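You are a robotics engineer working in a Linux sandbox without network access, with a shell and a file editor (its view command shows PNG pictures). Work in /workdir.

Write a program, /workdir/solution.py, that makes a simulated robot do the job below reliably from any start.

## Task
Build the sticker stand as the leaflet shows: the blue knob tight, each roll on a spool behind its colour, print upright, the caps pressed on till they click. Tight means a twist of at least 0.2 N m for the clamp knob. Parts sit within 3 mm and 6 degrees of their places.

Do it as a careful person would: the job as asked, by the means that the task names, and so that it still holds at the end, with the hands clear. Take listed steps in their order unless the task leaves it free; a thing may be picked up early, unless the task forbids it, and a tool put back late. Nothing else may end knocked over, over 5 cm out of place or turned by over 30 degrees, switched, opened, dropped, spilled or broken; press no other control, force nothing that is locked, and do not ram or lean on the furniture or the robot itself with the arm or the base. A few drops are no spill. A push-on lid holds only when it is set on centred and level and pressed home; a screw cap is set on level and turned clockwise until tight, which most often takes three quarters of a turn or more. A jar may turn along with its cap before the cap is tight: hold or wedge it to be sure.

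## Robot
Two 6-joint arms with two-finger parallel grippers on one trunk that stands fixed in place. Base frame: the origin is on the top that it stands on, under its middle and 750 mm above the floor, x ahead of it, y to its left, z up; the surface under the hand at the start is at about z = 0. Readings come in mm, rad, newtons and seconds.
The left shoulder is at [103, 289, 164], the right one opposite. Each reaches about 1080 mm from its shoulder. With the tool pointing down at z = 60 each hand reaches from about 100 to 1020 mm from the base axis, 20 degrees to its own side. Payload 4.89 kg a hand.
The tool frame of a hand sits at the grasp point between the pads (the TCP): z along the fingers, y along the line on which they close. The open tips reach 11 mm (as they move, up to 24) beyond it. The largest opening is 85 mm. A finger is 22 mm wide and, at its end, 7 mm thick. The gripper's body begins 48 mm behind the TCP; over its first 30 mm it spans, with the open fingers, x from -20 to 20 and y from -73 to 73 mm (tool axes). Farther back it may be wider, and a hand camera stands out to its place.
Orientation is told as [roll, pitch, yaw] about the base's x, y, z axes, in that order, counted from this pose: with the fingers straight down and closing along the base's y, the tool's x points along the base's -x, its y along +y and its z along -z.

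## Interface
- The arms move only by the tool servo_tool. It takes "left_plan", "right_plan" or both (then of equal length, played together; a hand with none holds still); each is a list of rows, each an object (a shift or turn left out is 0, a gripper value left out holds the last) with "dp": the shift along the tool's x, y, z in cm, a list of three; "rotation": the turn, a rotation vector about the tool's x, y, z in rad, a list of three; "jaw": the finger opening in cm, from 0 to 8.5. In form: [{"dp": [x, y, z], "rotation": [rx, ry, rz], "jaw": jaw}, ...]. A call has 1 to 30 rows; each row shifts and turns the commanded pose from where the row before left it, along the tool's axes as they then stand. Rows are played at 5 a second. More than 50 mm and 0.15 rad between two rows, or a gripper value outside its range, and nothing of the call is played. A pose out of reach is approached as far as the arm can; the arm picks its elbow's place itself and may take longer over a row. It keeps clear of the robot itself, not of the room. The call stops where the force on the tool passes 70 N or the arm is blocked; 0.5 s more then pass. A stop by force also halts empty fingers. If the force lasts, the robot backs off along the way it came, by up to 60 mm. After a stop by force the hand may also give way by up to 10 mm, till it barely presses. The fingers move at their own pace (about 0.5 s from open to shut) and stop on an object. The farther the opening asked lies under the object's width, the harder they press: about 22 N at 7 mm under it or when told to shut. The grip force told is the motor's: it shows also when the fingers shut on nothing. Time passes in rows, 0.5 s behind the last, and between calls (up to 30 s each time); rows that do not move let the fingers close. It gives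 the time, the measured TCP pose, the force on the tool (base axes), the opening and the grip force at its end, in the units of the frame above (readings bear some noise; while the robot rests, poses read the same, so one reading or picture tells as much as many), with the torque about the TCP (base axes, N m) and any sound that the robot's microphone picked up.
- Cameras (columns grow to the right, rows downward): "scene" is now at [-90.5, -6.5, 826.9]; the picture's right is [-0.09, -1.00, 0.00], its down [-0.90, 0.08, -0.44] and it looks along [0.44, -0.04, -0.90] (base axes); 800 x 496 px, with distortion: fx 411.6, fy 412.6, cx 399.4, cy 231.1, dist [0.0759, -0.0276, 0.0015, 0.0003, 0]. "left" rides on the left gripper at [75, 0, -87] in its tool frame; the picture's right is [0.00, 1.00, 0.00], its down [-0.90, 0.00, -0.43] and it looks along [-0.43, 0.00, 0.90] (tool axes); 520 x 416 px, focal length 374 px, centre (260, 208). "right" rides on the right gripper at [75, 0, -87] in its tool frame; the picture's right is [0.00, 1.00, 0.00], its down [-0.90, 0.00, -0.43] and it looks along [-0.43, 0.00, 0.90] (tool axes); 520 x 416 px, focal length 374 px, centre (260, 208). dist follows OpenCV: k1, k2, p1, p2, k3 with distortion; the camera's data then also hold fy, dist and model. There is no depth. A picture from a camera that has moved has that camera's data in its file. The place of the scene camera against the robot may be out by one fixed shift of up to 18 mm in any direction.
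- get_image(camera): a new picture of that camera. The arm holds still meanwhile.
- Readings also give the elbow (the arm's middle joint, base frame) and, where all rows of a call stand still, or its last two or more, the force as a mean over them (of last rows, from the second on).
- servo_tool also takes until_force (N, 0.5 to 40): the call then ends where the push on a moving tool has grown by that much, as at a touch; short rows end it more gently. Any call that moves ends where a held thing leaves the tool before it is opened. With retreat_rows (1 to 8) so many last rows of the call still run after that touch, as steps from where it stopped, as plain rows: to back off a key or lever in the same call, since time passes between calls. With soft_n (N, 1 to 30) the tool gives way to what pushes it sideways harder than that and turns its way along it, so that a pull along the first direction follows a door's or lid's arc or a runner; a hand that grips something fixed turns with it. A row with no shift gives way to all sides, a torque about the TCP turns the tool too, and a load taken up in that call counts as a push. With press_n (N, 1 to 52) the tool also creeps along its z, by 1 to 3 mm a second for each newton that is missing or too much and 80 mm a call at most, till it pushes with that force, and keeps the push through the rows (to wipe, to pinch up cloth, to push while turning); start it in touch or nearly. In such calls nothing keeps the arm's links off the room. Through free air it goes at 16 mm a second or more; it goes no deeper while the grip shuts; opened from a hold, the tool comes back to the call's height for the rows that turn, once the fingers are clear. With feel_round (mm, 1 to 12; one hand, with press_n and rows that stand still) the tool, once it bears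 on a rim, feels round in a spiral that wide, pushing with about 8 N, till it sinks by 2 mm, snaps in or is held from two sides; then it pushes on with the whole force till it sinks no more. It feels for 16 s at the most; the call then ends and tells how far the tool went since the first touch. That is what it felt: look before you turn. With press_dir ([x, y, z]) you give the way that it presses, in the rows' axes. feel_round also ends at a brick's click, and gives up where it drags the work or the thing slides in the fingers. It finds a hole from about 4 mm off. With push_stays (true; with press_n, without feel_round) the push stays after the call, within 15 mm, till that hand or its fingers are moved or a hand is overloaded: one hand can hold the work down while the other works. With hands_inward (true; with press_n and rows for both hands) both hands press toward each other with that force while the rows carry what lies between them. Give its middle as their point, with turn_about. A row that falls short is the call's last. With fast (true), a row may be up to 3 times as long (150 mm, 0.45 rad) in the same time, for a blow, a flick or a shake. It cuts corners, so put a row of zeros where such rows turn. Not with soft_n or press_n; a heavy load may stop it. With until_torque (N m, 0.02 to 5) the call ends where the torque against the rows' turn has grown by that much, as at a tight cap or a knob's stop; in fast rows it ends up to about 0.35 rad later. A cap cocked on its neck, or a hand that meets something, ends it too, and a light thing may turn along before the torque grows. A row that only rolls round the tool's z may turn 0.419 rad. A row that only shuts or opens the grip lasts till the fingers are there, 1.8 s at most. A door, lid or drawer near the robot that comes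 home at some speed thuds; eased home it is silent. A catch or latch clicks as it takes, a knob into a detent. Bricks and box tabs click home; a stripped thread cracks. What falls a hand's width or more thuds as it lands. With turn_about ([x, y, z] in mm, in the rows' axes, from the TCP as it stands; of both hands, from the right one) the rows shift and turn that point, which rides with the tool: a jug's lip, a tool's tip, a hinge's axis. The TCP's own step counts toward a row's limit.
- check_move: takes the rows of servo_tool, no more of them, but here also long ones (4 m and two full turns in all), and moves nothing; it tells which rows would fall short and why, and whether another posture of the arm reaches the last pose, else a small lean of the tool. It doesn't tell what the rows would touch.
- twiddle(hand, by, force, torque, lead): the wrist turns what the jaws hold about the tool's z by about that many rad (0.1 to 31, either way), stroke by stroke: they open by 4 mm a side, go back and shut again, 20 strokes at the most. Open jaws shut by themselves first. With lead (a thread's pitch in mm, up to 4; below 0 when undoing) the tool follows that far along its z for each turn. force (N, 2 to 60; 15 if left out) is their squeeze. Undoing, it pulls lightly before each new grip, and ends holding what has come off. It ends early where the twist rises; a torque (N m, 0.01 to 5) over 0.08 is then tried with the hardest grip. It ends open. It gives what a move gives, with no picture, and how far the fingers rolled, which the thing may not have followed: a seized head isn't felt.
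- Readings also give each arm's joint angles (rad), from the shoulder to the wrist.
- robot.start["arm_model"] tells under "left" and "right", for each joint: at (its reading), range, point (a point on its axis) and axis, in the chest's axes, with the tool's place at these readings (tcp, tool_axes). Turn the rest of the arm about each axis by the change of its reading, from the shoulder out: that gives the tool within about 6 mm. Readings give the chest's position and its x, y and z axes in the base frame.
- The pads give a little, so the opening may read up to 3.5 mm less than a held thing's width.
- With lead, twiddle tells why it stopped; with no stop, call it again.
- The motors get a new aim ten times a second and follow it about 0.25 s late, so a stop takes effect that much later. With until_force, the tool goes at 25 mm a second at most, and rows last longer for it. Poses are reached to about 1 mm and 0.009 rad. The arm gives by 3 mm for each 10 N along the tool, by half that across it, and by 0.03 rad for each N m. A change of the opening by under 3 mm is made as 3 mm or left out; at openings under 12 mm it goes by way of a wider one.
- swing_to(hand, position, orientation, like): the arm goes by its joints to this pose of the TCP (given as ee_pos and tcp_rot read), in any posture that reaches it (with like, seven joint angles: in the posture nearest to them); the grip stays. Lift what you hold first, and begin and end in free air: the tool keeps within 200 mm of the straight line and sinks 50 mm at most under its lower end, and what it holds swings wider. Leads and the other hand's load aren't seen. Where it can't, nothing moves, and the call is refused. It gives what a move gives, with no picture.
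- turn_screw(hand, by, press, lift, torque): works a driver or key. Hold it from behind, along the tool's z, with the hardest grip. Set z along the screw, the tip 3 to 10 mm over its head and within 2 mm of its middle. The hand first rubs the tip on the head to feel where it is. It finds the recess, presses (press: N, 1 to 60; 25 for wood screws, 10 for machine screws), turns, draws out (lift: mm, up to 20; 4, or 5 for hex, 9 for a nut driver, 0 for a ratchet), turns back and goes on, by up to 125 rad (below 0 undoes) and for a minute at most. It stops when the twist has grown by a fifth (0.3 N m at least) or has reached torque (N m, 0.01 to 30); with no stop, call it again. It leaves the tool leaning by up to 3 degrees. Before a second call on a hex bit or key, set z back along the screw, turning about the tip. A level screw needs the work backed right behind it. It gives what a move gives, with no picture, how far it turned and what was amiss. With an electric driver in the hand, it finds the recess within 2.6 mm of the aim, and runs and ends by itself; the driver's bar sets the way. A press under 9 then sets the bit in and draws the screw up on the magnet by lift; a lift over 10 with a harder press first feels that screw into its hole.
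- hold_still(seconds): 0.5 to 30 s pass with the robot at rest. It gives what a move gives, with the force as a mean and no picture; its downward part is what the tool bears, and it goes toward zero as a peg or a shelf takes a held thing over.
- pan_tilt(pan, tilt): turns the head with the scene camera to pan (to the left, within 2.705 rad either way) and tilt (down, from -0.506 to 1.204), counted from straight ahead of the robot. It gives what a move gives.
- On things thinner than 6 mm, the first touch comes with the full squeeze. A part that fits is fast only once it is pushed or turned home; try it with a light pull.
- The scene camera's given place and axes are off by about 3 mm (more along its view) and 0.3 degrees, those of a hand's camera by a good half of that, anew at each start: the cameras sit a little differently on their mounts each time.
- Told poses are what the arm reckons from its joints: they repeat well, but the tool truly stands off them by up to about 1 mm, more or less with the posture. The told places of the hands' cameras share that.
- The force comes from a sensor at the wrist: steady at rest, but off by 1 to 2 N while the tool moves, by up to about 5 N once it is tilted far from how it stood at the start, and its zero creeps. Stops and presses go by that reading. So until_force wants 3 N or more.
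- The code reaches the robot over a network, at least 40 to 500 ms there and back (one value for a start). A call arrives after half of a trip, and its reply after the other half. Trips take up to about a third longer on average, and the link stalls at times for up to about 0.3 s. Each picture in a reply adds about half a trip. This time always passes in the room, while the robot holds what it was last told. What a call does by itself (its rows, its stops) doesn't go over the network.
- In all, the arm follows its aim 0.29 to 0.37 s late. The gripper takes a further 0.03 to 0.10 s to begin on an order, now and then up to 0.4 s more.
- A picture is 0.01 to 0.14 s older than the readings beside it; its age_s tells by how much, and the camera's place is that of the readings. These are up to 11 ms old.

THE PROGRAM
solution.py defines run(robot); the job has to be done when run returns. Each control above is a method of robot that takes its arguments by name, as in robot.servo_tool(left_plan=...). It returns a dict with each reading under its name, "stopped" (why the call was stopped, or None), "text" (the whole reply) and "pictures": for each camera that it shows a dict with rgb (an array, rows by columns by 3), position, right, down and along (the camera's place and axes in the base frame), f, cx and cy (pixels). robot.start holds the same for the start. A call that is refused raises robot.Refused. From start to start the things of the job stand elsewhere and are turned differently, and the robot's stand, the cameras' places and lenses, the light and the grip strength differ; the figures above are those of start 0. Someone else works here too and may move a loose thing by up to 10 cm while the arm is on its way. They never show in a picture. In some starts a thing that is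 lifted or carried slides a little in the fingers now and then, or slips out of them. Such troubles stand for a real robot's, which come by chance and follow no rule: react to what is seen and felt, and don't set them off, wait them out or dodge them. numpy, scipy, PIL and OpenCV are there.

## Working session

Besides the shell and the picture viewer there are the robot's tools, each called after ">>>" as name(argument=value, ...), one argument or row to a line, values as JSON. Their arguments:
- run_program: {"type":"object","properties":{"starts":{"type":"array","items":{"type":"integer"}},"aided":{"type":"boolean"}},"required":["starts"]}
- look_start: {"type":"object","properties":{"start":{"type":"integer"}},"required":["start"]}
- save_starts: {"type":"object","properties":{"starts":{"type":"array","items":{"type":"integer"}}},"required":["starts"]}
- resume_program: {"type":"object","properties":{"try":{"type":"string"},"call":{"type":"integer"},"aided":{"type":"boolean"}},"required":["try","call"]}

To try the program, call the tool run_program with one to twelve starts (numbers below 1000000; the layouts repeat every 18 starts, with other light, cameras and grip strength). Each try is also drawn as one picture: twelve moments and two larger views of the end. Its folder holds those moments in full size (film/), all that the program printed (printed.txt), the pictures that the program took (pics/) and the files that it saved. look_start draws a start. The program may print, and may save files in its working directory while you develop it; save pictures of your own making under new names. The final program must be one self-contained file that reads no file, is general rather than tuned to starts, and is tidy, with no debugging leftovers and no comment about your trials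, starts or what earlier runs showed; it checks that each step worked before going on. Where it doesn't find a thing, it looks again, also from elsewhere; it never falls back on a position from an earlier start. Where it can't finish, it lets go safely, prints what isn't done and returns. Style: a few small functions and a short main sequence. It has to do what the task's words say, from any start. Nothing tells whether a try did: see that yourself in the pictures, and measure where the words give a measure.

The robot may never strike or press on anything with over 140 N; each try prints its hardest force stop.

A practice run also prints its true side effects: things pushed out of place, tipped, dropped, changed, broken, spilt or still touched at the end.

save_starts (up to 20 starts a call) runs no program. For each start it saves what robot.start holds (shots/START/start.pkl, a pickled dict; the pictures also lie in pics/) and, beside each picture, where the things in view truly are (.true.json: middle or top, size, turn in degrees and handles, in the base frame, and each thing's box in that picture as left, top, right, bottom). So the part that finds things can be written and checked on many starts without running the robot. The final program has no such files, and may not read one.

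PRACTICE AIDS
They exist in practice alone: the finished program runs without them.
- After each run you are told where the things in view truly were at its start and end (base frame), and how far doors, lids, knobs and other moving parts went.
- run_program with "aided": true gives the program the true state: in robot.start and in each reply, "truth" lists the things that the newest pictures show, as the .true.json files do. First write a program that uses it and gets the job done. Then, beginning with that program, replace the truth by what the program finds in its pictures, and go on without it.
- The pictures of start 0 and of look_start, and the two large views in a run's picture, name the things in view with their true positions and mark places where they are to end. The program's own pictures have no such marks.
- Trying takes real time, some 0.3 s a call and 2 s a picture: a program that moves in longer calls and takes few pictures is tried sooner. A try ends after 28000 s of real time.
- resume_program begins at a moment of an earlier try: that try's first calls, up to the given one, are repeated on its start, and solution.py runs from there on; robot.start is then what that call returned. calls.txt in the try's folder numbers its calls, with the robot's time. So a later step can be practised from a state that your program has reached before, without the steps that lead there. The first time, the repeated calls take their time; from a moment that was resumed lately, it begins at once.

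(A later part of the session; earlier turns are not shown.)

```bash
cd /workdir; cat solution.py | sed -n 1,520p
```

```text
"""Builds the sticker stand: guide bar, clamp knob, three spools, three rolls, three caps.

Lengths are in mm and angles in rad. A place is a 4x4 frame in the base frame; that of a part has its origin in the
middle of its foot and z along its bore. A pose of a hand is (x, y, z, roll, lean, yaw), all angles zero with the
fingers straight down. Things are found by fitting their edges to the pictures of the hand's camera.
"""
from collections import namedtuple
from contextlib import suppress
from itertools import combinations, product

import cv2
import numpy as np
from scipy.ndimage import map_coordinates
from scipy.optimize import least_squares
from scipy.spatial import cKDTree
from scipy.spatial.distance import cdist
from scipy.spatial.transform import Rotation

DOWN = np.diag([-1., 1., -1.])
UP = np.array([0., 0., 1.])


class Setback(Exception):
    """A step went wrong and may be tried again."""


# ---------------------------------------------------------------- geometry

def unit(vector):
    return vector / np.linalg.norm(vector, axis=-1, keepdims=True)


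def turn(vector):
    """The matrix of a rotation vector."""
    return Rotation.from_rotvec(vector).as_matrix()


def turn_of(matrix):
    """The rotation vector of a matrix."""
    return Rotation.from_matrix(matrix).as_rotvec()


def frame(position=(0, 0, 0), axes=np.eye(3)):
    matrix = np.eye(4)
    matrix[:3, :3], matrix[:3, 3] = axes, position
    return matrix


def inverse(place):
    return frame(-place[:3, 3] @ place[:3, :3], place[:3, :3].T)


def apply(place, points):
    return np.asarray(points, float) @ place[:3, :3].T + place[:3, 3]


def nudged(place, change):
    """The place after a shift and a turn about its own origin, both in base axes."""
    return frame(place[:3, 3] + change[:3], turn(change[3:]) @ place[:3, :3])


def apart(place, other):
    """The level distance between two places."""
    return np.linalg.norm(place[:2, 3] - other[:2, 3])


def tilt_of(place):
    return np.arccos(np.clip(place[2, 2], -1, 1))


def upright(place):
    """The place with its tilt taken out."""
    return frame(place[:3, 3], turn(np.arctan2(place[1, 0] - place[0, 1], place[0, 0] + place[1, 1]) * UP))


def raised(place, height):
    return frame(height * UP) @ place


def tool_frame(pose):
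    return frame(pose[:3], turn(pose[5] * UP) @ turn([pose[3], pose[4], 0]) @ DOWN)


def at_height(pose, z):
    return np.r_[pose[:2], z, pose[3:]]


def grid(*spans):
    """All points with one coordinate from each span."""
    return np.stack(np.meshgrid(*spans), -1).reshape(-1, len(spans))


# ---------------------------------------------------------------- what the things look like

def segment(start, end, spacing=4):
    """Points along an edge, each followed by the edge's direction there."""
    start, way = np.array(start, float), np.subtract(end, start)
    length = np.linalg.norm(way)
    count = max(2, int(length / spacing))
    points = start + np.outer((np.arange(count) + 0.5) / count, way)
    return np.hstack([points, np.tile(way / length, (count, 1))])


def ring(radius, z, y=0):
    angle = np.linspace(0, 2 * np.pi, int(12 + 1.2 * radius), endpoint=False)
    cos, sin = np.cos(angle), np.sin(angle)
    return np.column_stack([radius * cos, y + radius * sin, z + 0 * cos, -sin, cos, 0 * cos])


def rectangle(x, y, z, half_x, half_y):
    corners = [(x + i * half_x, y + j * half_y, z) for i, j in ((1, 1), (-1, 1), (-1, -1), (1, -1), (1, 1))]
    return np.vstack([segment(a, b) for a, b in zip(corners, corners[1:])])


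class Shape:
    """Sharp edges on a body of upright drums (y, radius, low, high) and a block (half x, half y, height)."""

    def __init__(self, edges, drums=(), block=(0, 0, 0)):
        self.edges, self.drums, self.block = np.vstack(edges), drums, block
        points = grid(np.r_[-40:41:4], np.r_[-144:145:4], np.r_[2:53:4])
        self.body = points[self.contains(points, 1.5)]
        self.middle = UP * self.body[:, 2].mean() if len(self.body) else None

    def contains(self, points, margin=-0.4):
        x, y, z = np.moveaxis(points, -1, 0)
        half_x, half_y, height = self.block
        inside = (abs(x) < half_x + margin) & (abs(y) < half_y + margin) & (z > -margin) & (z < height + margin)
        for middle, radius, low, high in self.drums:
            inside |= (np.hypot(x, y - middle) < radius + margin) & (z > low - margin) & (z < high + margin)
        return inside

    def lowest(self, place):
        """The height of its lowest point in this place."""
        return apply(place, self.edges[:, :3])[:, 2].min()

    def outline(self, eye):
        """The sharp edges and the drums' sides that can be seen from this point."""
        edges = [self.edges]
        for (middle, radius, low, high), side in product(self.drums, (-1, 1)):
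            distance = np.hypot(eye[0], eye[1] - middle)
            if high - low > 4 and distance > 1.5 * radius:
                angle = np.arctan2(eye[1] - middle, eye[0]) + side * np.arccos(radius / distance)
                x, y = radius * np.cos(angle), middle + radius * np.sin(angle)
                edges.append(segment((x, y, low), (x, y, high)))
        edges = np.vstack(edges)
        rays = unit(eye - edges[:, :3])
        return edges[~self.contains(edges[:, None, :3] + rays[:, None] * np.r_[1:8, 8:70:2][:, None]).any(1)]


def tip_length(opening):
    """How far the fingertips reach beyond the TCP at this opening."""
    return np.interp(opening, [22, 32, 56, 85], [24, 23.4, 19.8, 10.9])


PAD_EDGES = [((-11, 42.55, -25), (-11, 42.55, 6)), ((-7, 42.55, 11.26), (8, 42.55, 11.26)),
             ((11, 43.96, -25), (11, 43.96, 9)), ((11, 49.05, -25), (11, 49.05, 9)),
             ((11, 44.5, -26.3), (11, 48.5, -26.3)), ((11, 43, 11.25), (11, 48, 11.25))]
OPEN_FINGERS = Shape([segment(*np.multiply(edge, (1, side, 1)), 1.5) for edge in PAD_EDGES for side in (-1, 1)])

# The stand's frame lies on the table under its middle, with x from the labels toward the spindles.
LANES, HOLES, POSTS = (-100, 0, 100), (-95, 0, 95), (-53, 53, -135, 135)
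LABEL_X, SPINDLE_X, STUD_X = -22, 35, -55
BOARD_TOP, STAND_TOP, STUD_TIP, SPINDLE_TIP = 8, 20, 42, 83
PRINT_PITCH = 2 * np.pi * 28 / 3
LABELS = Shape([rectangle(LABEL_X, y, STAND_TOP + 0.3, 10, 35) for y in LANES])
PLATE = grid(np.r_[-80:81:8], np.r_[-160:161:8], [STAND_TOP])
PINS = np.vstack([grid([SPINDLE_X], LANES, np.r_[SPINDLE_TIP:20:-6]), grid([STUD_X], HOLES, np.r_[STUD_TIP:20:-6])])
RAIL = grid([105, 115], np.r_[-440:441:8], np.r_[14:39:8])
BOARD_EDGE = rectangle(-25, 0, BOARD_TOP, 140, 440)[:, :3]
LEAFLET = grid([128], np.r_[-210:211:10], np.r_[0:266:10]) @ [[1, 0, 0], [0, 1, 0], [0.55, 0, 1]]

POSTS_SHAPE = Shape([ring(3.5, 52, y) for y in POSTS], [(y, 4, 12, 52) for y in POSTS])
BAR_SHAPE = Shape([*(rectangle(0, 0, z, 11, 145) for z in (0, 12)), *(ring(3.4, 12, y) for y in HOLES),
                   *(segment((x, y, 0), (x, y, 12), 0.6) for x, y in grid([-11, 11], [-145, 145])),
                   POSTS_SHAPE.edges], POSTS_SHAPE.drums, (11, 145, 12))
KNOB_SHAPE = Shape([ring(14.7, 18), ring(15.65, 16.85), ring(15.65, 5.2), ring(3.3, 17.5), ring(6.8, 0), ring(3, 0)],
                   [(0, 6.8, 0, 5), (0, 15.6, 5, 17.3)])
SPOOL_SHAPE = Shape([ring(38.05, 2.3), ring(10, 47), ring(12, 45), ring(4.4, 46), ring(4.4, 0.3)],
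                    [(0, 37.5, 0.5, 2.8), (0, 12, 2, 45.5)])
ROLL_SHAPE = Shape([ring(27.8, 0.6), ring(27.8, 39.45), *(ring(r, z) for r in (12.5, 14.5) for z in (0, 40))],
                   [(0, 28, 0.4, 39.5)])
CAP_SHAPE = Shape([ring(20, 0.9), ring(8.95, 21), ring(10.75, 18.8), ring(4.7, 0)],
                  [(0, 19.5, 0, 1.5), (0, 10.9, 1, 19.3)])

# size: the radius of its coloured patch; width: between the jaws; opening: of the jaws as they come;
# grip: the height of the TCP over its foot; yaw: of the hand as it sets the part on;
# least: the share of its outline that has to show where it is expected.
Part = namedtuple('Part', 'name shape colour size width opening grip yaw least')
BAR = Part('guide bar', BAR_SHAPE, 'white', 9, 22, 42, 27, np.pi / 2, 0.41)
KNOB = Part('clamp knob', KNOB_SHAPE, 'blue', 16, 31.5, 54, 28, np.pi / 2, 0.3)
SPOOL = Part('spool', SPOOL_SHAPE, 'white', 34, 24, 50, 42, 0, 0.33)
ROLLS = [Part(colour + ' roll', ROLL_SHAPE, colour, 28, 56, 82, 34, 0, 0.33) for colour in ('red', 'yellow', 'green')]
CAP = Part('cap', CAP_SHAPE, 'black', 18, 21.5, 44, 27, 0, 0.2)

# seat: where the part's foot ends, in the stand's frame; tip: the top of the pin that it goes on;
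# lowered: the height down to which its foot goes without a twist or a push.
Step = namedtuple('Step', 'part seat tip lowered')
Thing = namedtuple('Thing', 'part place')


# ---------------------------------------------------------------- seeing

class View:
    """One picture of a hand's camera, with the places of that camera and of the tool."""

    def __init__(self, picture, tool, mount, opening):
        self.tool, self.camera, self.opening = tool, tool @ mount, opening
        self.focal, self.centre = picture['f'], np.array([picture['cx'], picture['cy']]) - 0.5
        self.rgb = cv2.GaussianBlur(picture['rgb'].astype(np.float32), (0, 0), 0.8)
        self.last = np.array(self.rgb.shape[1::-1]) - 1
        slope = cv2.Sobel(self.rgb, -1, 1, 0) + 1j * cv2.Sobel(self.rgb, -1, 0, 1)
        energy = (abs(slope) ** 2).sum(2)
        self.grain = np.sqrt(np.median(energy)) / 8
        self.slopes = (slope ** 2).sum(2) / (energy + 8 * np.median(energy) + 200)
        red, green, blue = logs = np.log(np.moveaxis(self.rgb, -1, 0) + 8)
        tints = {'red': (red - np.maximum(green, blue)) * 1.2, 'yellow': (np.minimum(red, green) - blue) * 0.8,
                 'green': (green - np.maximum(red, blue)) * 2.5, 'blue': (blue - np.maximum(red, green)) * 1.8,
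                 'white': logs.min(0) - np.median(logs.min(0)), 'black': np.median(logs.max(0)) + 0.4 - logs.max(0)}
        self.tints = {colour: np.clip(tint, 0, 1) for colour, tint in tints.items()}

    def project(self, points):
        local = apply(inverse(self.camera), points)
        return local[..., :2] / np.maximum(local[..., 2:], 1) * self.focal + self.centre

    def on_plane(self, pixels, z):
        """The points at this height that are seen at these pixels."""
        flat = (np.asarray(pixels, float) - self.centre) / self.focal
        rays = np.concatenate([flat, np.ones_like(flat[..., :1])], -1) @ self.camera[:3, :3].T
        return self.camera[:3, 3] + rays * (z - self.camera[2, 3]) / rays[..., 2:]

    def at(self, image, points):
        """The image's values where these points are seen."""
        pixels = np.clip(np.rint(self.project(points)).astype(int), 0, self.last)
        return image[pixels[..., 1], pixels[..., 0]]

    def ink(self, points):
        """The fine light and dark pattern on a sheet of points."""
        grey = cv2.remap(self.rgb.sum(2), np.float32(self.project(points)), None, cv2.INTER_LINEAR)
        return grey - cv2.GaussianBlur(grey, (0, 0), 5)

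    def shows(self, points):
        """Which points are in the picture and not behind a finger."""
        pixels = self.project(points)
        clear = ((pixels > 4) & (pixels < self.last - 4)).all(-1)
        eye, local = apply(inverse(self.tool), self.camera[:3, 3]), apply(inverse(self.tool), points)
        for x in (12, 0, -12):
            share = (eye[0] - x) / np.maximum(eye[0] - local[..., 0], 1e-6)
            crossing = eye + share[..., None] * (local - eye)
            aside, behind = abs(crossing[..., 1]) - self.opening / 2, tip_length(self.opening) + 1.5 - crossing[..., 2]
            clear &= ~((share < 1) & (behind > 0) & (aside > -1) & (aside < 11 + 0.8 * behind))
        return clear

    def outline(self, shape, place):
        """The shape's edge points that are in sight, in its own frame, and their normals in the picture."""
        edges = shape.outline(apply(inverse(place), self.camera[:3, 3]))
        edges = edges[self.shows(apply(place, edges[:, :3]))]
        points, ahead = edges[:, :3], edges[:, :3] + 0.1 * edges[:, 3:]
        along = (self.project(apply(place, ahead)) - self.project(apply(place, points))) @ [1, 1j]
        return points, 1j * along / (abs(along) + 1e-9)

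    def scores(self, shape, place, shifts=np.zeros((1, 3))):
        """For each shift of the place, the share of the outline that lies on edges of the picture."""
        points, normals = self.outline(shape, place)
        slopes = self.at(self.slopes, apply(place, points) + shifts[:, None])
        return (slopes @ normals.conj() ** 2).real / max(len(points), 50)

    def edges(self, shape, place, reach):
        """Outline points, the picture's edge points within so many pixels of them, and the normals."""
        points, normals = self.outline(shape, place)
        normals = np.column_stack([normals.real, normals.imag])
        steps = np.arange(-reach - 2, reach + 2.01, 0.25)
        line = self.project(apply(place, points))[:, None] + normals[:, None] * steps[:, None]
        colours = np.stack([map_coordinates(plane, line.T, order=1, mode='nearest').T for plane in self.rgb.T], -1)
        contrast, steps, line = np.linalg.norm(colours[:, 4:] - colours[:, :-4], axis=-1), steps[2:-2], line[:, 2:-2]
        peaks = contrast * (contrast >= np.roll(contrast, 1, 1)) * (contrast > np.roll(contrast, -1, 1))
        best = (np.sqrt(peaks) * (abs(steps) <= reach) * np.exp(-0.5 * (steps / reach) ** 2)).argmax(1)
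        strength = peaks[np.arange(len(best)), best] * (abs(steps[best]) <= reach)
        weight = np.clip(contrast - 0.7 * strength[:, None], 0, None) * (abs(steps - steps[best, None]) < 1.3) + 1e-9
        found = (line * weight[..., None]).sum(1) / weight.sum(1)[:, None]
        good = strength > 2 + 2 * self.grain
        return points[good], found[good], normals[good]

    def search(self, shape, place, reach):
        """The score and place of the best shift within this reach along x, y and z."""
        step = 1.5 * np.linalg.norm(place[:3, 3] - self.camera[:3, 3]) / self.focal
        shifts = step * grid(*(np.arange(-int(r / step), int(r / step) + 1) for r in reach))
        scores = self.scores(shape, place, shifts)
        return scores.max(), frame(shifts[scores.argmax()]) @ place

    def refine(self, shape, place, tilt, yaw):
        """The score and place of the best fit nearby; tilt and yaw are how unsure its angles are."""
        spread, guess = np.array([3, 3, 3, tilt, tilt, yaw]), np.zeros(6)
        for reach in (3, 2, 1.5):
            points, found, normals = self.edges(shape, nudged(place, guess * spread), reach)

            def misses(trial):
                errors = ((self.project(apply(nudged(place, trial * spread), points)) - found) * normals).sum(1)
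                return np.r_[np.sign(errors) * np.sqrt(np.log1p((3 * errors / reach) ** 2)), trial]

            guess = least_squares(misses, guess, max_nfev=30).x
        place = nudged(place, guess * spread)
        return self.scores(shape, place)[0], place

    def fit(self, shape, place, reach, tilt=0.002, yaw=0.002):
        """The score and place of the best fit within this reach."""
        return self.refine(shape, self.search(shape, place, reach)[1], tilt, yaw)

    def blobs(self, colour, size, least=0.25):
        """The pixels where a patch of this colour and radius stands out, seen from above."""
        sigma, tint = 0.6 * size * self.focal / self.camera[2, 3], self.tints[colour]
        patch = cv2.GaussianBlur(tint, (0, 0), sigma)
        lift = patch - cv2.GaussianBlur(tint, (0, 0), 2.5 * sigma)
        peaks = (lift == cv2.dilate(lift, np.ones((int(2 * sigma) | 1,) * 2))) & (lift > least / 4) & (patch > least)
        return np.argwhere(peaks)[:, ::-1]


def level_place(start, end, z):
    """The place midway between two points whose y runs from one to the other."""
    x, y = (end - start)[:2]
    return frame([*(start + end)[:2] / 2, z], turn(np.arctan2(-x, y) * UP))


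def find_labels(view):
    """The stand's place and the rolls that its labels ask for, from right to left, or None."""
    patches = []
    for roll in ROLLS:
        mask = cv2.morphologyEx(np.uint8(view.tints[roll.colour] > 0.45), cv2.MORPH_CLOSE, np.ones((5, 5)))
        _, _, boxes, middles = cv2.connectedComponentsWithStats(mask)
        patches.append([(view.on_plane(middle, STAND_TOP), roll)
                        for box, middle in zip(boxes[1:], middles[1:]) if 400 < box[4] < 2500])
    for three in product(*patches):
        (right, middle, left), rolls = zip(*sorted(three, key=lambda patch: patch[0][1]))
        if abs(np.linalg.norm(left - right) - 200) < 25 and np.linalg.norm((left + right) / 2 - middle) < 15:
            score, place = view.fit(LABELS, level_place(right, left, 0) @ frame([-LABEL_X, 0, 0]), (6, 12, 0), yaw=0.03)
            if score > 0.6:
                return upright(place), rolls


def label_words(view, stand, lane):
    """The word on a label in several sizes, each repeated as it is round a roll."""
    along = np.arange(0, 2 * PRINT_PITCH, 0.5) % PRINT_PITCH - PRINT_PITCH / 2
    along, up = np.meshgrid(along, np.arange(10, -10, -0.5))
    sheets = [np.dstack([LABEL_X + np.clip(up / size, -8, 8), lane - np.clip(along / size, -32, 32),
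                         np.full_like(up, STAND_TOP)]) for size in np.geomspace(0.7, 1.25, 20)]
    return [view.ink(apply(stand, sheet)) for sheet in sheets]


def by_its_print(view, place, words):
    """A roll's place with z toward the top of its print; where that cannot be read, toward its upper end."""
    def match(trial):
        eye = apply(inverse(trial), view.camera[:3, 3])
        angle, z = np.meshgrid(np.arctan2(eye[1], eye[0]) + np.arange(-24, 24, 0.5) / 28, np.arange(28, 12, -0.5))
        side = view.ink(apply(trial, np.dstack([28 * np.cos(angle), 28 * np.sin(angle), z])))
        return max(cv2.matchTemplate(word, side, cv2.TM_CCOEFF_NORMED).max() for word in words) + 0.06 * trial[2, 2]

    return max(place, place @ frame([0, 0, 40], DOWN), key=match)


def by_its_hub(view, place):
    """A knob's place with its foot at the end where brass shows; where none does, the lower end or the one given."""
    def brass(trial):
        return view.at(view.tints['yellow'], apply(trial, ring(5, 1.5)[:, :3])).mean() + 0.1 * trial[2, 2]

    flipped = place @ frame([0, 0, 22.3], DOWN)
    return flipped if brass(flipped) > brass(place) + 0.1 else place


def has_colour(view, part, place):
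    """Whether the part's own colour, and no other, shows on its body."""
    if part is BAR:
        faces = [apply(place, grid([x], np.r_[-120:121:16], [z])) for x, z in ((0, 12), (-11, 6), (11, 6))]
        points = max(faces, key=lambda face: face[0, 2])
    else:
        points = apply(place, ring(*max((radius - 4, high) for _, radius, _, high in part.shape.drums))[:, :3])
    points = points[view.shows(points)]
    tints = {colour: np.median(view.at(tint, points)) if len(points) else 0 for colour, tint in view.tints.items()}
    least = 0.2 if part.colour == 'white' else 0.42
    return tints[part.colour] >= max(least, tints['red'], tints['yellow'], tints['green'], tints['blue'])


def floor_at(stand, point):
    """The height of the stand, the board or the table under a point."""
    x, y, _ = apply(inverse(stand), point)
    return STAND_TOP if abs(x) < 80 and abs(y) < 160 else BOARD_TOP if abs(x + 25) < 140 and abs(y) < 440 else 0


def resting(view, stand, pixel, part, axes=np.eye(3)):
    """The place of a part with these axes that is seen at this pixel and rests on what is under it."""
    middle = axes @ part.shape.middle
    height = middle[2] - part.shape.lowest(frame(axes=axes))
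    floor = floor_at(stand, view.on_plane(pixel, BOARD_TOP + height))
    return frame(view.on_plane(pixel, floor + height) - middle, axes)


def guesses(view, stand, part):
    """Rough places where the part may stand: its coloured patch or, for the bar, its two outer holes."""
    if part is not BAR:
        return [resting(view, stand, pixel, part) for pixel in view.blobs(part.colour, part.size)]
    bright = cv2.medianBlur(np.uint8(255 * view.tints['white']), 15) > 50
    holes = [view.on_plane(pixel, STAND_TOP) for pixel in view.blobs('black', 3.4) if bright[pixel[1], pixel[0]]]
    return [level_place(a, b, BOARD_TOP) for a, b in combinations(holes, 2) if abs(np.linalg.norm(a - b) - 190) < 12
            and min(np.linalg.norm((a + b) / 2 - hole) for hole in holes) < 6]


def follow(view, part, place, reach, tilts=(), least=0.47):
    """The part's place if it is seen near this one, or None; tilts are turns of it that are worth a try."""
    yaw = 0.05 if part is BAR or tilt_of(place) > 0.3 else 0.002
    fits = [view.fit(part.shape, nudged(place, np.r_[0, 0, 0, tilt]), reach, 0.08, yaw) for tilt in ((0, 0, 0), *tilts)]
    score, best = max(fits, key=lambda fit: fit[0])
    if tilt_of(place) < 0.3:
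        level_score, level = view.fit(part.shape, upright(place), reach, 1e-6, yaw)
        if level_score > score - 0.06:
            score, best = level_score, level
    return best if score > least else None


def tilts_about(place):
    """Small turns either way about the x and y axes of a place."""
    return 0.11 * np.vstack([place[:3, :2].T, -place[:3, :2].T])


def likeness(view, part, place):
    """How like the part's silhouette a patch of its colour near this place is, and the place moved on to it."""
    centre = apply(place, part.shape.middle)
    middle, zoom = view.project(centre), 14 / part.size * np.linalg.norm(centre - view.camera[:3, 3]) / view.focal
    patch = cv2.warpAffine(view.tints[part.colour], np.c_[zoom * np.eye(2), 34 - zoom * middle], (69, 69))
    mask = np.zeros((49, 49), np.float32)
    for _, radius, low, high in part.shape.drums:
        rim = view.project(apply(place, np.vstack([ring(radius, low), ring(radius, high)])[:, :3]))
        cv2.fillConvexPoly(mask, cv2.convexHull(np.int32(np.rint((rim - middle) * zoom + 24))), 1)
    matches = cv2.matchTemplate(patch, mask, cv2.TM_CCOEFF_NORMED, mask=cv2.dilate(mask, np.ones((9, 9))))
    _, match, _, best = cv2.minMaxLoc(np.nan_to_num(matches, posinf=0))
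    start, end = view.on_plane([middle, middle + np.subtract(best, 10) / zoom], centre[2])
    return match, frame(end - start) @ place


def toppled_guesses(view, stand, part):
    """Places that suit the silhouettes of parts which are in full view and do not stand on their foot."""
    headings = np.linspace(0, 2 * np.pi, 24, endpoint=False)
    turns = [turn(heading * UP) @ turn([0, tilt, 0]) for tilt in (0.5, 1.05, np.pi / 2, 2.05) for heading in headings]
    for pixel in view.blobs(part.colour, 0.6 * part.size, least=0.1):
        if view.shows(apply(resting(view, stand, pixel, part), part.shape.body)).mean() > 0.9:
            matches = [likeness(view, part, resting(view, stand, pixel, part, axes)) for axes in [*turns, DOWN]]
            yield from (place for match, place in sorted(matches, key=lambda match: -match[0])[:8] if match > 0.66)


def streaks(view, stand):
    """Level places along the bright streaks, short of the board's rail, that are as long as the bar."""
    narrow, wide = (np.ones((int(width * view.focal / view.camera[2, 3]) | 1,) * 2) for width in (8, 36))
    bright = cv2.morphologyEx(np.log(view.rgb.min(2) + 8), cv2.MORPH_TOPHAT, wide)
    for least in (0.2, 0.4):
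        count, labels = cv2.connectedComponents(cv2.morphologyEx(np.uint8(bright > least), cv2.MORPH_OPEN, narrow))
        for label in range(1, count):
            points = view.on_plane(np.argwhere(labels == label)[:, ::-1], STAND_TOP + 12)
            middle, (spreads, axes) = points.mean(0), np.linalg.eigh(np.cov(points.T))
            width, length = np.sqrt(12 * spreads[1:])
            if 260 < length < 330 and width < 40 and apply(inverse(stand), middle)[0] < 70:
                yield level_place(middle - axes[:, 2], middle + axes[:, 2], middle[2])


def toppled_bar(view, stand):
    """The place, if any, of a bar that has rolled over and rests along a streak; its posts tell how far it rolled."""
    fits = []
    for streak, tilt in product(streaks(view, stand), np.r_[-11:12] * np.pi / 16):
        place = streak @ frame(axes=turn([0, tilt, 0])) @ frame([0, 0, -6])
        for floor in {floor_at(stand, apply(streak, [x, 0, 0])) for x in (-30, 30)}:
            score, found = view.search(BAR_SHAPE, raised(place, floor - BAR_SHAPE.lowest(place)), (8, 8, 2.5))
            fits.append((score + view.search(POSTS_SHAPE, found, (2, 2, 0))[0], found))
    if fits:
        return follow(view, BAR, max(fits, key=lambda fit: fit[0])[1], (0, 0, 0), least=0.55)


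def find_parts(view, stand, toppled=()):
    """All standing parts in a picture from above, and toppled ones of some kinds; at one spot the best fit counts."""
    found = [Thing(BAR, follow(view, BAR, guess, (5, 5, 6), tilts_about(guess), least=0.55))
             for guess in guesses(view, stand, BAR)]
    if BAR in toppled:
        found.append(Thing(BAR, toppled_bar(view, stand)))
    for part in (KNOB, SPOOL, *ROLLS, CAP):
        found += [Thing(part, follow(view, part, guess, (14, 14, 0))) for guess in guesses(view, stand, part)]
        if part in toppled:
            found += [Thing(part, follow(view, part, guess, (3, 3, 0))) for guess in toppled_guesses(view, stand, part)]
    found = [thing for thing in found if thing.place is not None and has_colour(view, *thing)]
    found.sort(key=lambda thing: 0.08 * (tilt_of(thing.place) > 0.03) - view.scores(thing.part.shape, thing.place)[0])
    return [thing for rank, thing in enumerate(found) if not any(overlap(thing, other) for other in found[:rank])]


def overlap(thing, other):
    """Whether two things lie at one spot."""
    middles = [apply(place, part.shape.middle)[:2] for part, place in (thing, other)]
    return np.linalg.norm(middles[0] - middles[1]) < 22


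# ---------------------------------------------------------------- moving

HOME = np.array([300, 0, 280, 0, 0.445, 0])
LOOKOUTS = [(270, 0), (270, 300), (270, -300), (170, 150), (170, -150),
            (340, 420), (340, -420), (170, 420), (170, -420)]


def rows(start, goal, step, swing=0.13):
    """Rows for servo_tool along the straight line between two poses."""
    change = goal - start
    count = int(np.ceil(max(np.linalg.norm(change[:3]) / step, np.linalg.norm(change[3:]) / swing, 1)))
    tools = [tool_frame(pose) for pose in np.linspace(start, goal, count + 1)]
    moves = [inverse(before) @ after for before, after in zip(tools, tools[1:])]
    return [{'dp': (move[:3, 3] / 10).tolist(), 'rotation': turn_of(move[:3, :3]).tolist()} for move in moves]


def way_out(pose):
    """The two poses on the way from a grip: back along the fingers, then up till they are clear over everything."""
    back = pose - np.r_[45 * tool_frame(pose)[:3, 2], 0, 0, 0]
    return back, at_height(back, max(back[2], 135))


def camera_frame(picture):
    axes = np.transpose([picture['right'], picture['down'], picture['along']])
    return frame(picture['position'], Rotation.from_matrix(axes).as_matrix())
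```

```bash
cd /workdir; sed -n 520,790p solution.py
```

```text
class Arm:
    """One arm: pose is where it is read to be, aim where it was sent, held the Thing in its jaws, in tool axes."""

    def __init__(self, robot, side):
        self.robot, self.side, self.sign = robot, side, 1 if side == 'left' else -1
        self.held, self.held_width, self.opening, self.heard = None, 0, 85, ''
        self.read(robot.start)
        self.aim = self.pose
        self.told_mount = self.mount = inverse(tool_frame(self.pose)) @ camera_frame(robot.start['pictures'][side])

    def pose_of(self, tool):
        """The pose of a tool frame, with its yaw within the wrist's range."""
        axes, middle = frame(axes=tool[:3, :3] @ DOWN), -0.75 * self.sign
        level = upright(axes)
        yaw = (np.arctan2(level[1, 0], level[0, 0]) - middle + np.pi) % (2 * np.pi) - np.pi + middle
        return np.array([*tool[:3, 3], *turn_of((inverse(level) @ axes)[:3, :3])[:2], yaw])

    def read(self, reply):
        axes = Rotation.from_euler('xyz', reply[self.side + '_tcp_rot']).as_matrix() @ DOWN
        self.pose = self.pose_of(frame(reply[self.side + '_ee_pos'], axes))
        self.push, self.width = reply[self.side + '_ft_force'][2], reply[self.side + '_width']
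        self.heard += str(reply.get('heard'))
        return reply

    def near(self, goal):
        return np.linalg.norm((self.pose - goal)[:3]) < 3 and np.linalg.norm((self.pose - goal)[3:]) < 0.03

    def play(self, plan, **options):
        """Plays the rows and tells whether they were stopped."""
        for first in range(0, len(plan), 30):
            reply = self.read(self.robot.servo_tool(**{self.side + '_plan': plan[first:first + 30]}, **options))
            if self.held and ('left the tool' in reply['text'] or self.width < self.held_width - 4):
                self.held, self.aim = None, self.pose
                raise Setback('it slipped out of the fingers')
            if reply['stopped'] or 'out of reach' in reply['text']:
                break
        return bool(reply['stopped'])

    def go(self, goal, step=40):
        """Goes straight to the goal and checks that it got there."""
        for _ in range(3):
            stopped = self.play(rows(self.aim, goal, step))
            if self.near(goal) and not stopped:
                self.aim = goal + 0.3 * (self.pose - goal)
                return
            self.aim = self.pose
            if stopped:
                break
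        raise Setback('the arm did not get to its aim')

    def probe(self, goal, step, force=6):
        """Goes gently toward the goal and tells whether it met this much force on the way."""
        start, way = self.aim, goal - self.aim
        touched = self.play(rows(start, goal, step), until_force=force)
        self.aim = start + way * (way[:3] @ (self.pose - start)[:3] / (way[:3] @ way[:3]) if touched else 1)
        if not self.near(self.aim):
            self.aim = self.pose
        return touched

    def press(self, force, roll=0, **options):
        """Pushes along the fingers, rolling clockwise about them if asked, then takes the push off."""
        self.play([{}] * 6 + [{'rotation': [0, 0, roll / 4]}] * 4, press_n=force, **options)
        for _ in range(4):
            if self.push > 5:
                self.play([{'dp': [0, 0, -0.03 * self.push]}])
        self.aim = self.pose

    def jaw(self, opening):
        """Opens the jaws this far, or shuts them at 0."""
        if opening:
            self.held, self.opening = None, opening
        self.play([{'jaw': opening / 10}])

    def reaches(self, *goals):
        """Whether the arm can go through these poses."""
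        plan = [row for start, goal in zip([self.aim, *goals], goals) for row in rows(start, goal, 150, 0.7)]
        return 'every row' in self.robot.check_move(**{self.side + '_plan': plan})['text']

    def links(self, tool):
        """Points along the arm, from the wrist's last joint to the elbow, with the tool in this place."""
        shoulder, last = np.array([60, 420 * self.sign, 164]), apply(tool, [0, 0, -242])
        x, y, _ = last - shoulder
        across = turn((np.arctan2(y, x) + self.sign * np.arcsin(min(1, 133 / np.hypot(x, y)))) * UP)[:, 1]
        middle = last - 100 * unit(np.cross(tool[:3, 2], across))
        first = middle + 127 * self.sign * across
        half = (first - shoulder) / 2
        elbow = shoulder + half + unit(np.cross(half, across)) * np.sqrt(max(408 ** 2 - half @ half, 0))
        return np.vstack([last, middle, np.linspace(first, elbow, 7)])

    def room(self, tool, opening, obstacles):
        """About how far the hand and the arm, here and drawn back, stay from these points, the table and its edges."""
        links = np.vstack([self.links(tool), self.links(tool @ frame([0, 0, -45]))])
        gaps = np.r_[cdist(links, obstacles).min(1), links[:, 2] - BOARD_TOP, 640 - abs(links[:, :2]).max(1)]
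        return min(gaps.min() - 75, room_for(tool, opening, obstacles))

    def look(self):
        picture = self.robot.get_image(camera=self.side)['pictures'][self.side]
        return View(picture, camera_frame(picture) @ inverse(self.told_mount), self.mount, self.width)

    def calibrate(self):
        """Finds how the camera sits on the hand from where it sees the wide open fingers."""
        view = self.look()
        view.opening = np.inf
        score, tool = view.fit(OPEN_FINGERS, view.tool, (6, 5, 8))
        if score > 0.5:
            self.mount = inverse(tool) @ view.camera

    def go_over(self, spot, height=280):
        """Brings the camera over this spot, or as near to it as the arm can, looking straight down."""
        for share, yaw in product((1, 0.85, 0.7, 0.4), np.array([0, 0.8, -0.8]) * self.sign):
            x, y = LOOKOUTS[0] + share * np.subtract(spot, LOOKOUTS[0])
            pose = np.array([x + 30 * np.cos(yaw), y + 30 * np.sin(yaw), height, 0, 0.445, yaw])
            if self.reaches(pose):
                return self.go(pose)

    def go_aside(self, parked):
        """Goes to its own side: high and out of the other arm's way, or low and ready for work."""
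        self.go(np.array([370, self.sign * 170, 350, 0, 0, 0]))
        if parked:
            self.go(np.array([270, self.sign * 115, 670, 0, 0, 0]))


# ---------------------------------------------------------------- choosing grips

# place: of the part, turned about its bore to suit; tool: the tool's frame in that place; width: between the jaws;
# cost: how much worse it is than the best grip of its kind.
Grip = namedtuple('Grip', 'place tool width opening cost')
LEAN_LIMITS = (-0.5, 1.05)


def room_for(tool, opening, obstacles):
    """About how far the hand, with its camera and wrist, stays from these points."""
    x, y, z = apply(inverse(tool), obstacles).T
    behind = tip_length(opening) - z
    half_y = np.interp(behind, [0, 37, 60], [opening / 2 + 7, opening / 2 + 18, 73])
    front, back = np.interp(-z, [40, 60], [11, 100]), np.interp(-z, [40, 48, 78, 130], [11, 20, 38, 60])
    return np.max([x - front, -x - back, abs(y) - half_y, -behind], 0).min(initial=np.inf)


def slant_of(held):
    """The lean of the hand at which a part held like this stands upright."""
    return np.arctan2(held[0, 2], -held[2, 2])


def straight_grips(part, place):
    """Grips along the bore, fit for setting the part on; the bar may also be lifted out of a corner by a post."""
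    spins = np.linspace(0, 2 * np.pi, 2 if part is BAR else 16, endpoint=False)
    grips = [(tool_frame([0, y, part.grip, 0, 0, part.yaw]), part.width, part.opening, abs(y) / 25)
             for y in ((0, 30, -30, 75, -75) if part is BAR else (0,))]
    if part is BAR:
        grips += [(tool_frame([0, y, 40, 0, 0, 0]), 8, 30, 4) for y in POSTS[:2]]
    return [Grip(place @ frame(axes=turn(spin * UP)), *grip)
            for spin, grip in product(spins, grips) if tilt_of(place) < 0.5]


def slanted_grips(part, place):
    """Grips across the longest drum that the fingers can get at, fit for standing the part up somewhere else."""
    body, ground, grips = apply(place, part.shape.body), part.shape.lowest(place), []
    yaws = np.linspace(0, 2 * np.pi, 2 if abs(place[2, 2]) < 0.95 else 16, endpoint=False)
    yaws += np.arctan2(place[1, 2], place[0, 2])
    for y, radius, low, high in sorted(part.shape.drums, key=lambda drum: drum[2] - drum[3]):
        for share, yaw, lean in product((0.5, 0.75), yaws, np.r_[-2:3] / 4):
            pinch, width = apply(place, [0, y, low + share * (high - low)]), 2 * radius
            depth = min(max(10, 0.6 * radius), (pinch[2] - ground - 2 - 9 * abs(np.sin(lean))) / np.cos(lean))
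            tool = tool_frame([*pinch, 0, lean, yaw]) @ frame([0, 0, depth - tip_length(width)])
            wider = body[abs(apply(inverse(tool), body)[:, 1]) > radius + 2]
            if depth > 4 and room_for(tool, width, wider) > 0:
                slant = slant_of(inverse(tool) @ place)
                cost = abs(slant) + 5 * abs(slant - np.clip(slant, *LEAN_LIMITS))
                grips.append(Grip(place, inverse(place) @ tool, width, min(85, width + 22), cost))
        if grips:
            break
    return grips


# ---------------------------------------------------------------- the job

class Bench:
    """The two arms, the one at work, and what is known of the stand and of the loose and fitted parts."""

    def __init__(self, robot):
        self.robot, self.arm, self.idle_arm = robot, Arm(robot, 'left'), Arm(robot, 'right')
        self.stand, self.words, self.loose, self.fitted = None, {}, [], []
        self.upset, self.bumps = set(), []

    def spread_arms(self):
        """Takes each hand to its own side, beginning with the one that is more in the other's way."""
        for arm in sorted((self.arm, self.idle_arm), key=lambda arm: arm.sign * arm.pose[1]):
            arm.go_aside(parked=False)

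    def change_arms(self):
        """Parks the arm at work and brings in the other."""
        self.arm.go_aside(parked=True)
        self.arm, self.idle_arm = self.idle_arm, self.arm
        self.arm.go_aside(parked=False)
        self.arm.jaw(85)
        self.arm.go_over(LOOKOUTS[0])
        self.arm.calibrate()

    def seat(self, step):
        return self.stand @ frame(step.seat)

    def fitted_things(self):
        return [Thing(step.part, self.seat(step)) for step in self.fitted]

    def obstacles(self, but=None):
        """Points all over everything on the table, but for one thing."""
        things = [thing for thing in self.loose if not (but and overlap(thing, but))] + self.fitted_things()
        return np.vstack([apply(self.stand, np.vstack([PLATE, PINS, RAIL, BOARD_EDGE, LEAFLET])),
                          *(apply(place, part.shape.body) for part, place in things)])

    def is_loose(self, thing):
        """Tells a loose part from a fitted one and from the drawings on the leaflet."""
        x, y, _ = apply(inverse(self.stand), thing.place[:3, 3])
        return (x < 110 or abs(y) > 230) and not any(overlap(thing, other) for other in self.fitted_things())

    def find_stand(self):
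        """Looks for the stand, unless it is seen where it was, and reads its labels from right to left."""
        for spot in LOOKOUTS:
            self.arm.go_over(spot)
            view = self.arm.look()
            if self.words and view.fit(LABELS, self.stand, (4, 4, 0))[0] > 0.5:
                return
            found = find_labels(view)
            if found:
                self.stand, rolls = found
                self.words = {roll: label_words(view, self.stand, y) for roll, y in zip(rolls, LANES)}
                return
        raise Setback('the stand is not to be seen')

    def survey(self, spot, toppled=(), height=280):
        """Looks down on this spot, notes the loose parts there and returns them."""
        self.arm.go_over(spot, height)
        view = self.arm.look()
        seen = [Thing(part, self.right_way_up(view, part, place) if part is KNOB or tilt_of(place) > 0.5 else place)
                for part, place in filter(self.is_loose, find_parts(view, self.stand, toppled))]
        hidden = [thing for thing in self.loose if not view.shows(apply(thing.place, thing.part.shape.body)).all()]
        self.loose = seen + [thing for thing in hidden if not any(overlap(thing, other) for other in seen)]
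        return seen

    def right_way_up(self, view, part, place):
        """The place with the part's two ends told apart."""
        if part in ROLLS:
            return by_its_print(view, place, self.words[part])
        return by_its_hub(view, place) if part is KNOB else place

    def locate(self, step, lost_at):
        """The place of a loose part for this step, just seen; of several, a standing one near the seat."""
        def places(things):
            return sorted((place for part, place in things if part is step.part),
                          key=lambda place: (tilt_of(place) > 0.5, apart(place, self.seat(step))))

        toppled = self.upset & {step.part}
        for spot in [*lost_at, *(place[:2, 3] for place in [*places(self.loose), self.seat(step)]), *LOOKOUTS]:
            for place in places(self.survey(spot, toppled)):
                if not toppled:
                    return place
                for closer in places(self.survey(place[:2, 3], toppled, height=180 if BAR in toppled else 140)):
                    return closer
        raise Setback('it is not to be seen')

    def look_at_stand(self):
        """A picture from close by, with the stand measured anew in it."""
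        view = self.arm.look()
        score, stand = view.fit(LABELS, self.stand, (8, 8, 3), yaw=0.02)
        if score < 0.4:
            raise Setback('the stand is not where it was')
        self.stand = upright(stand)
        return view
```

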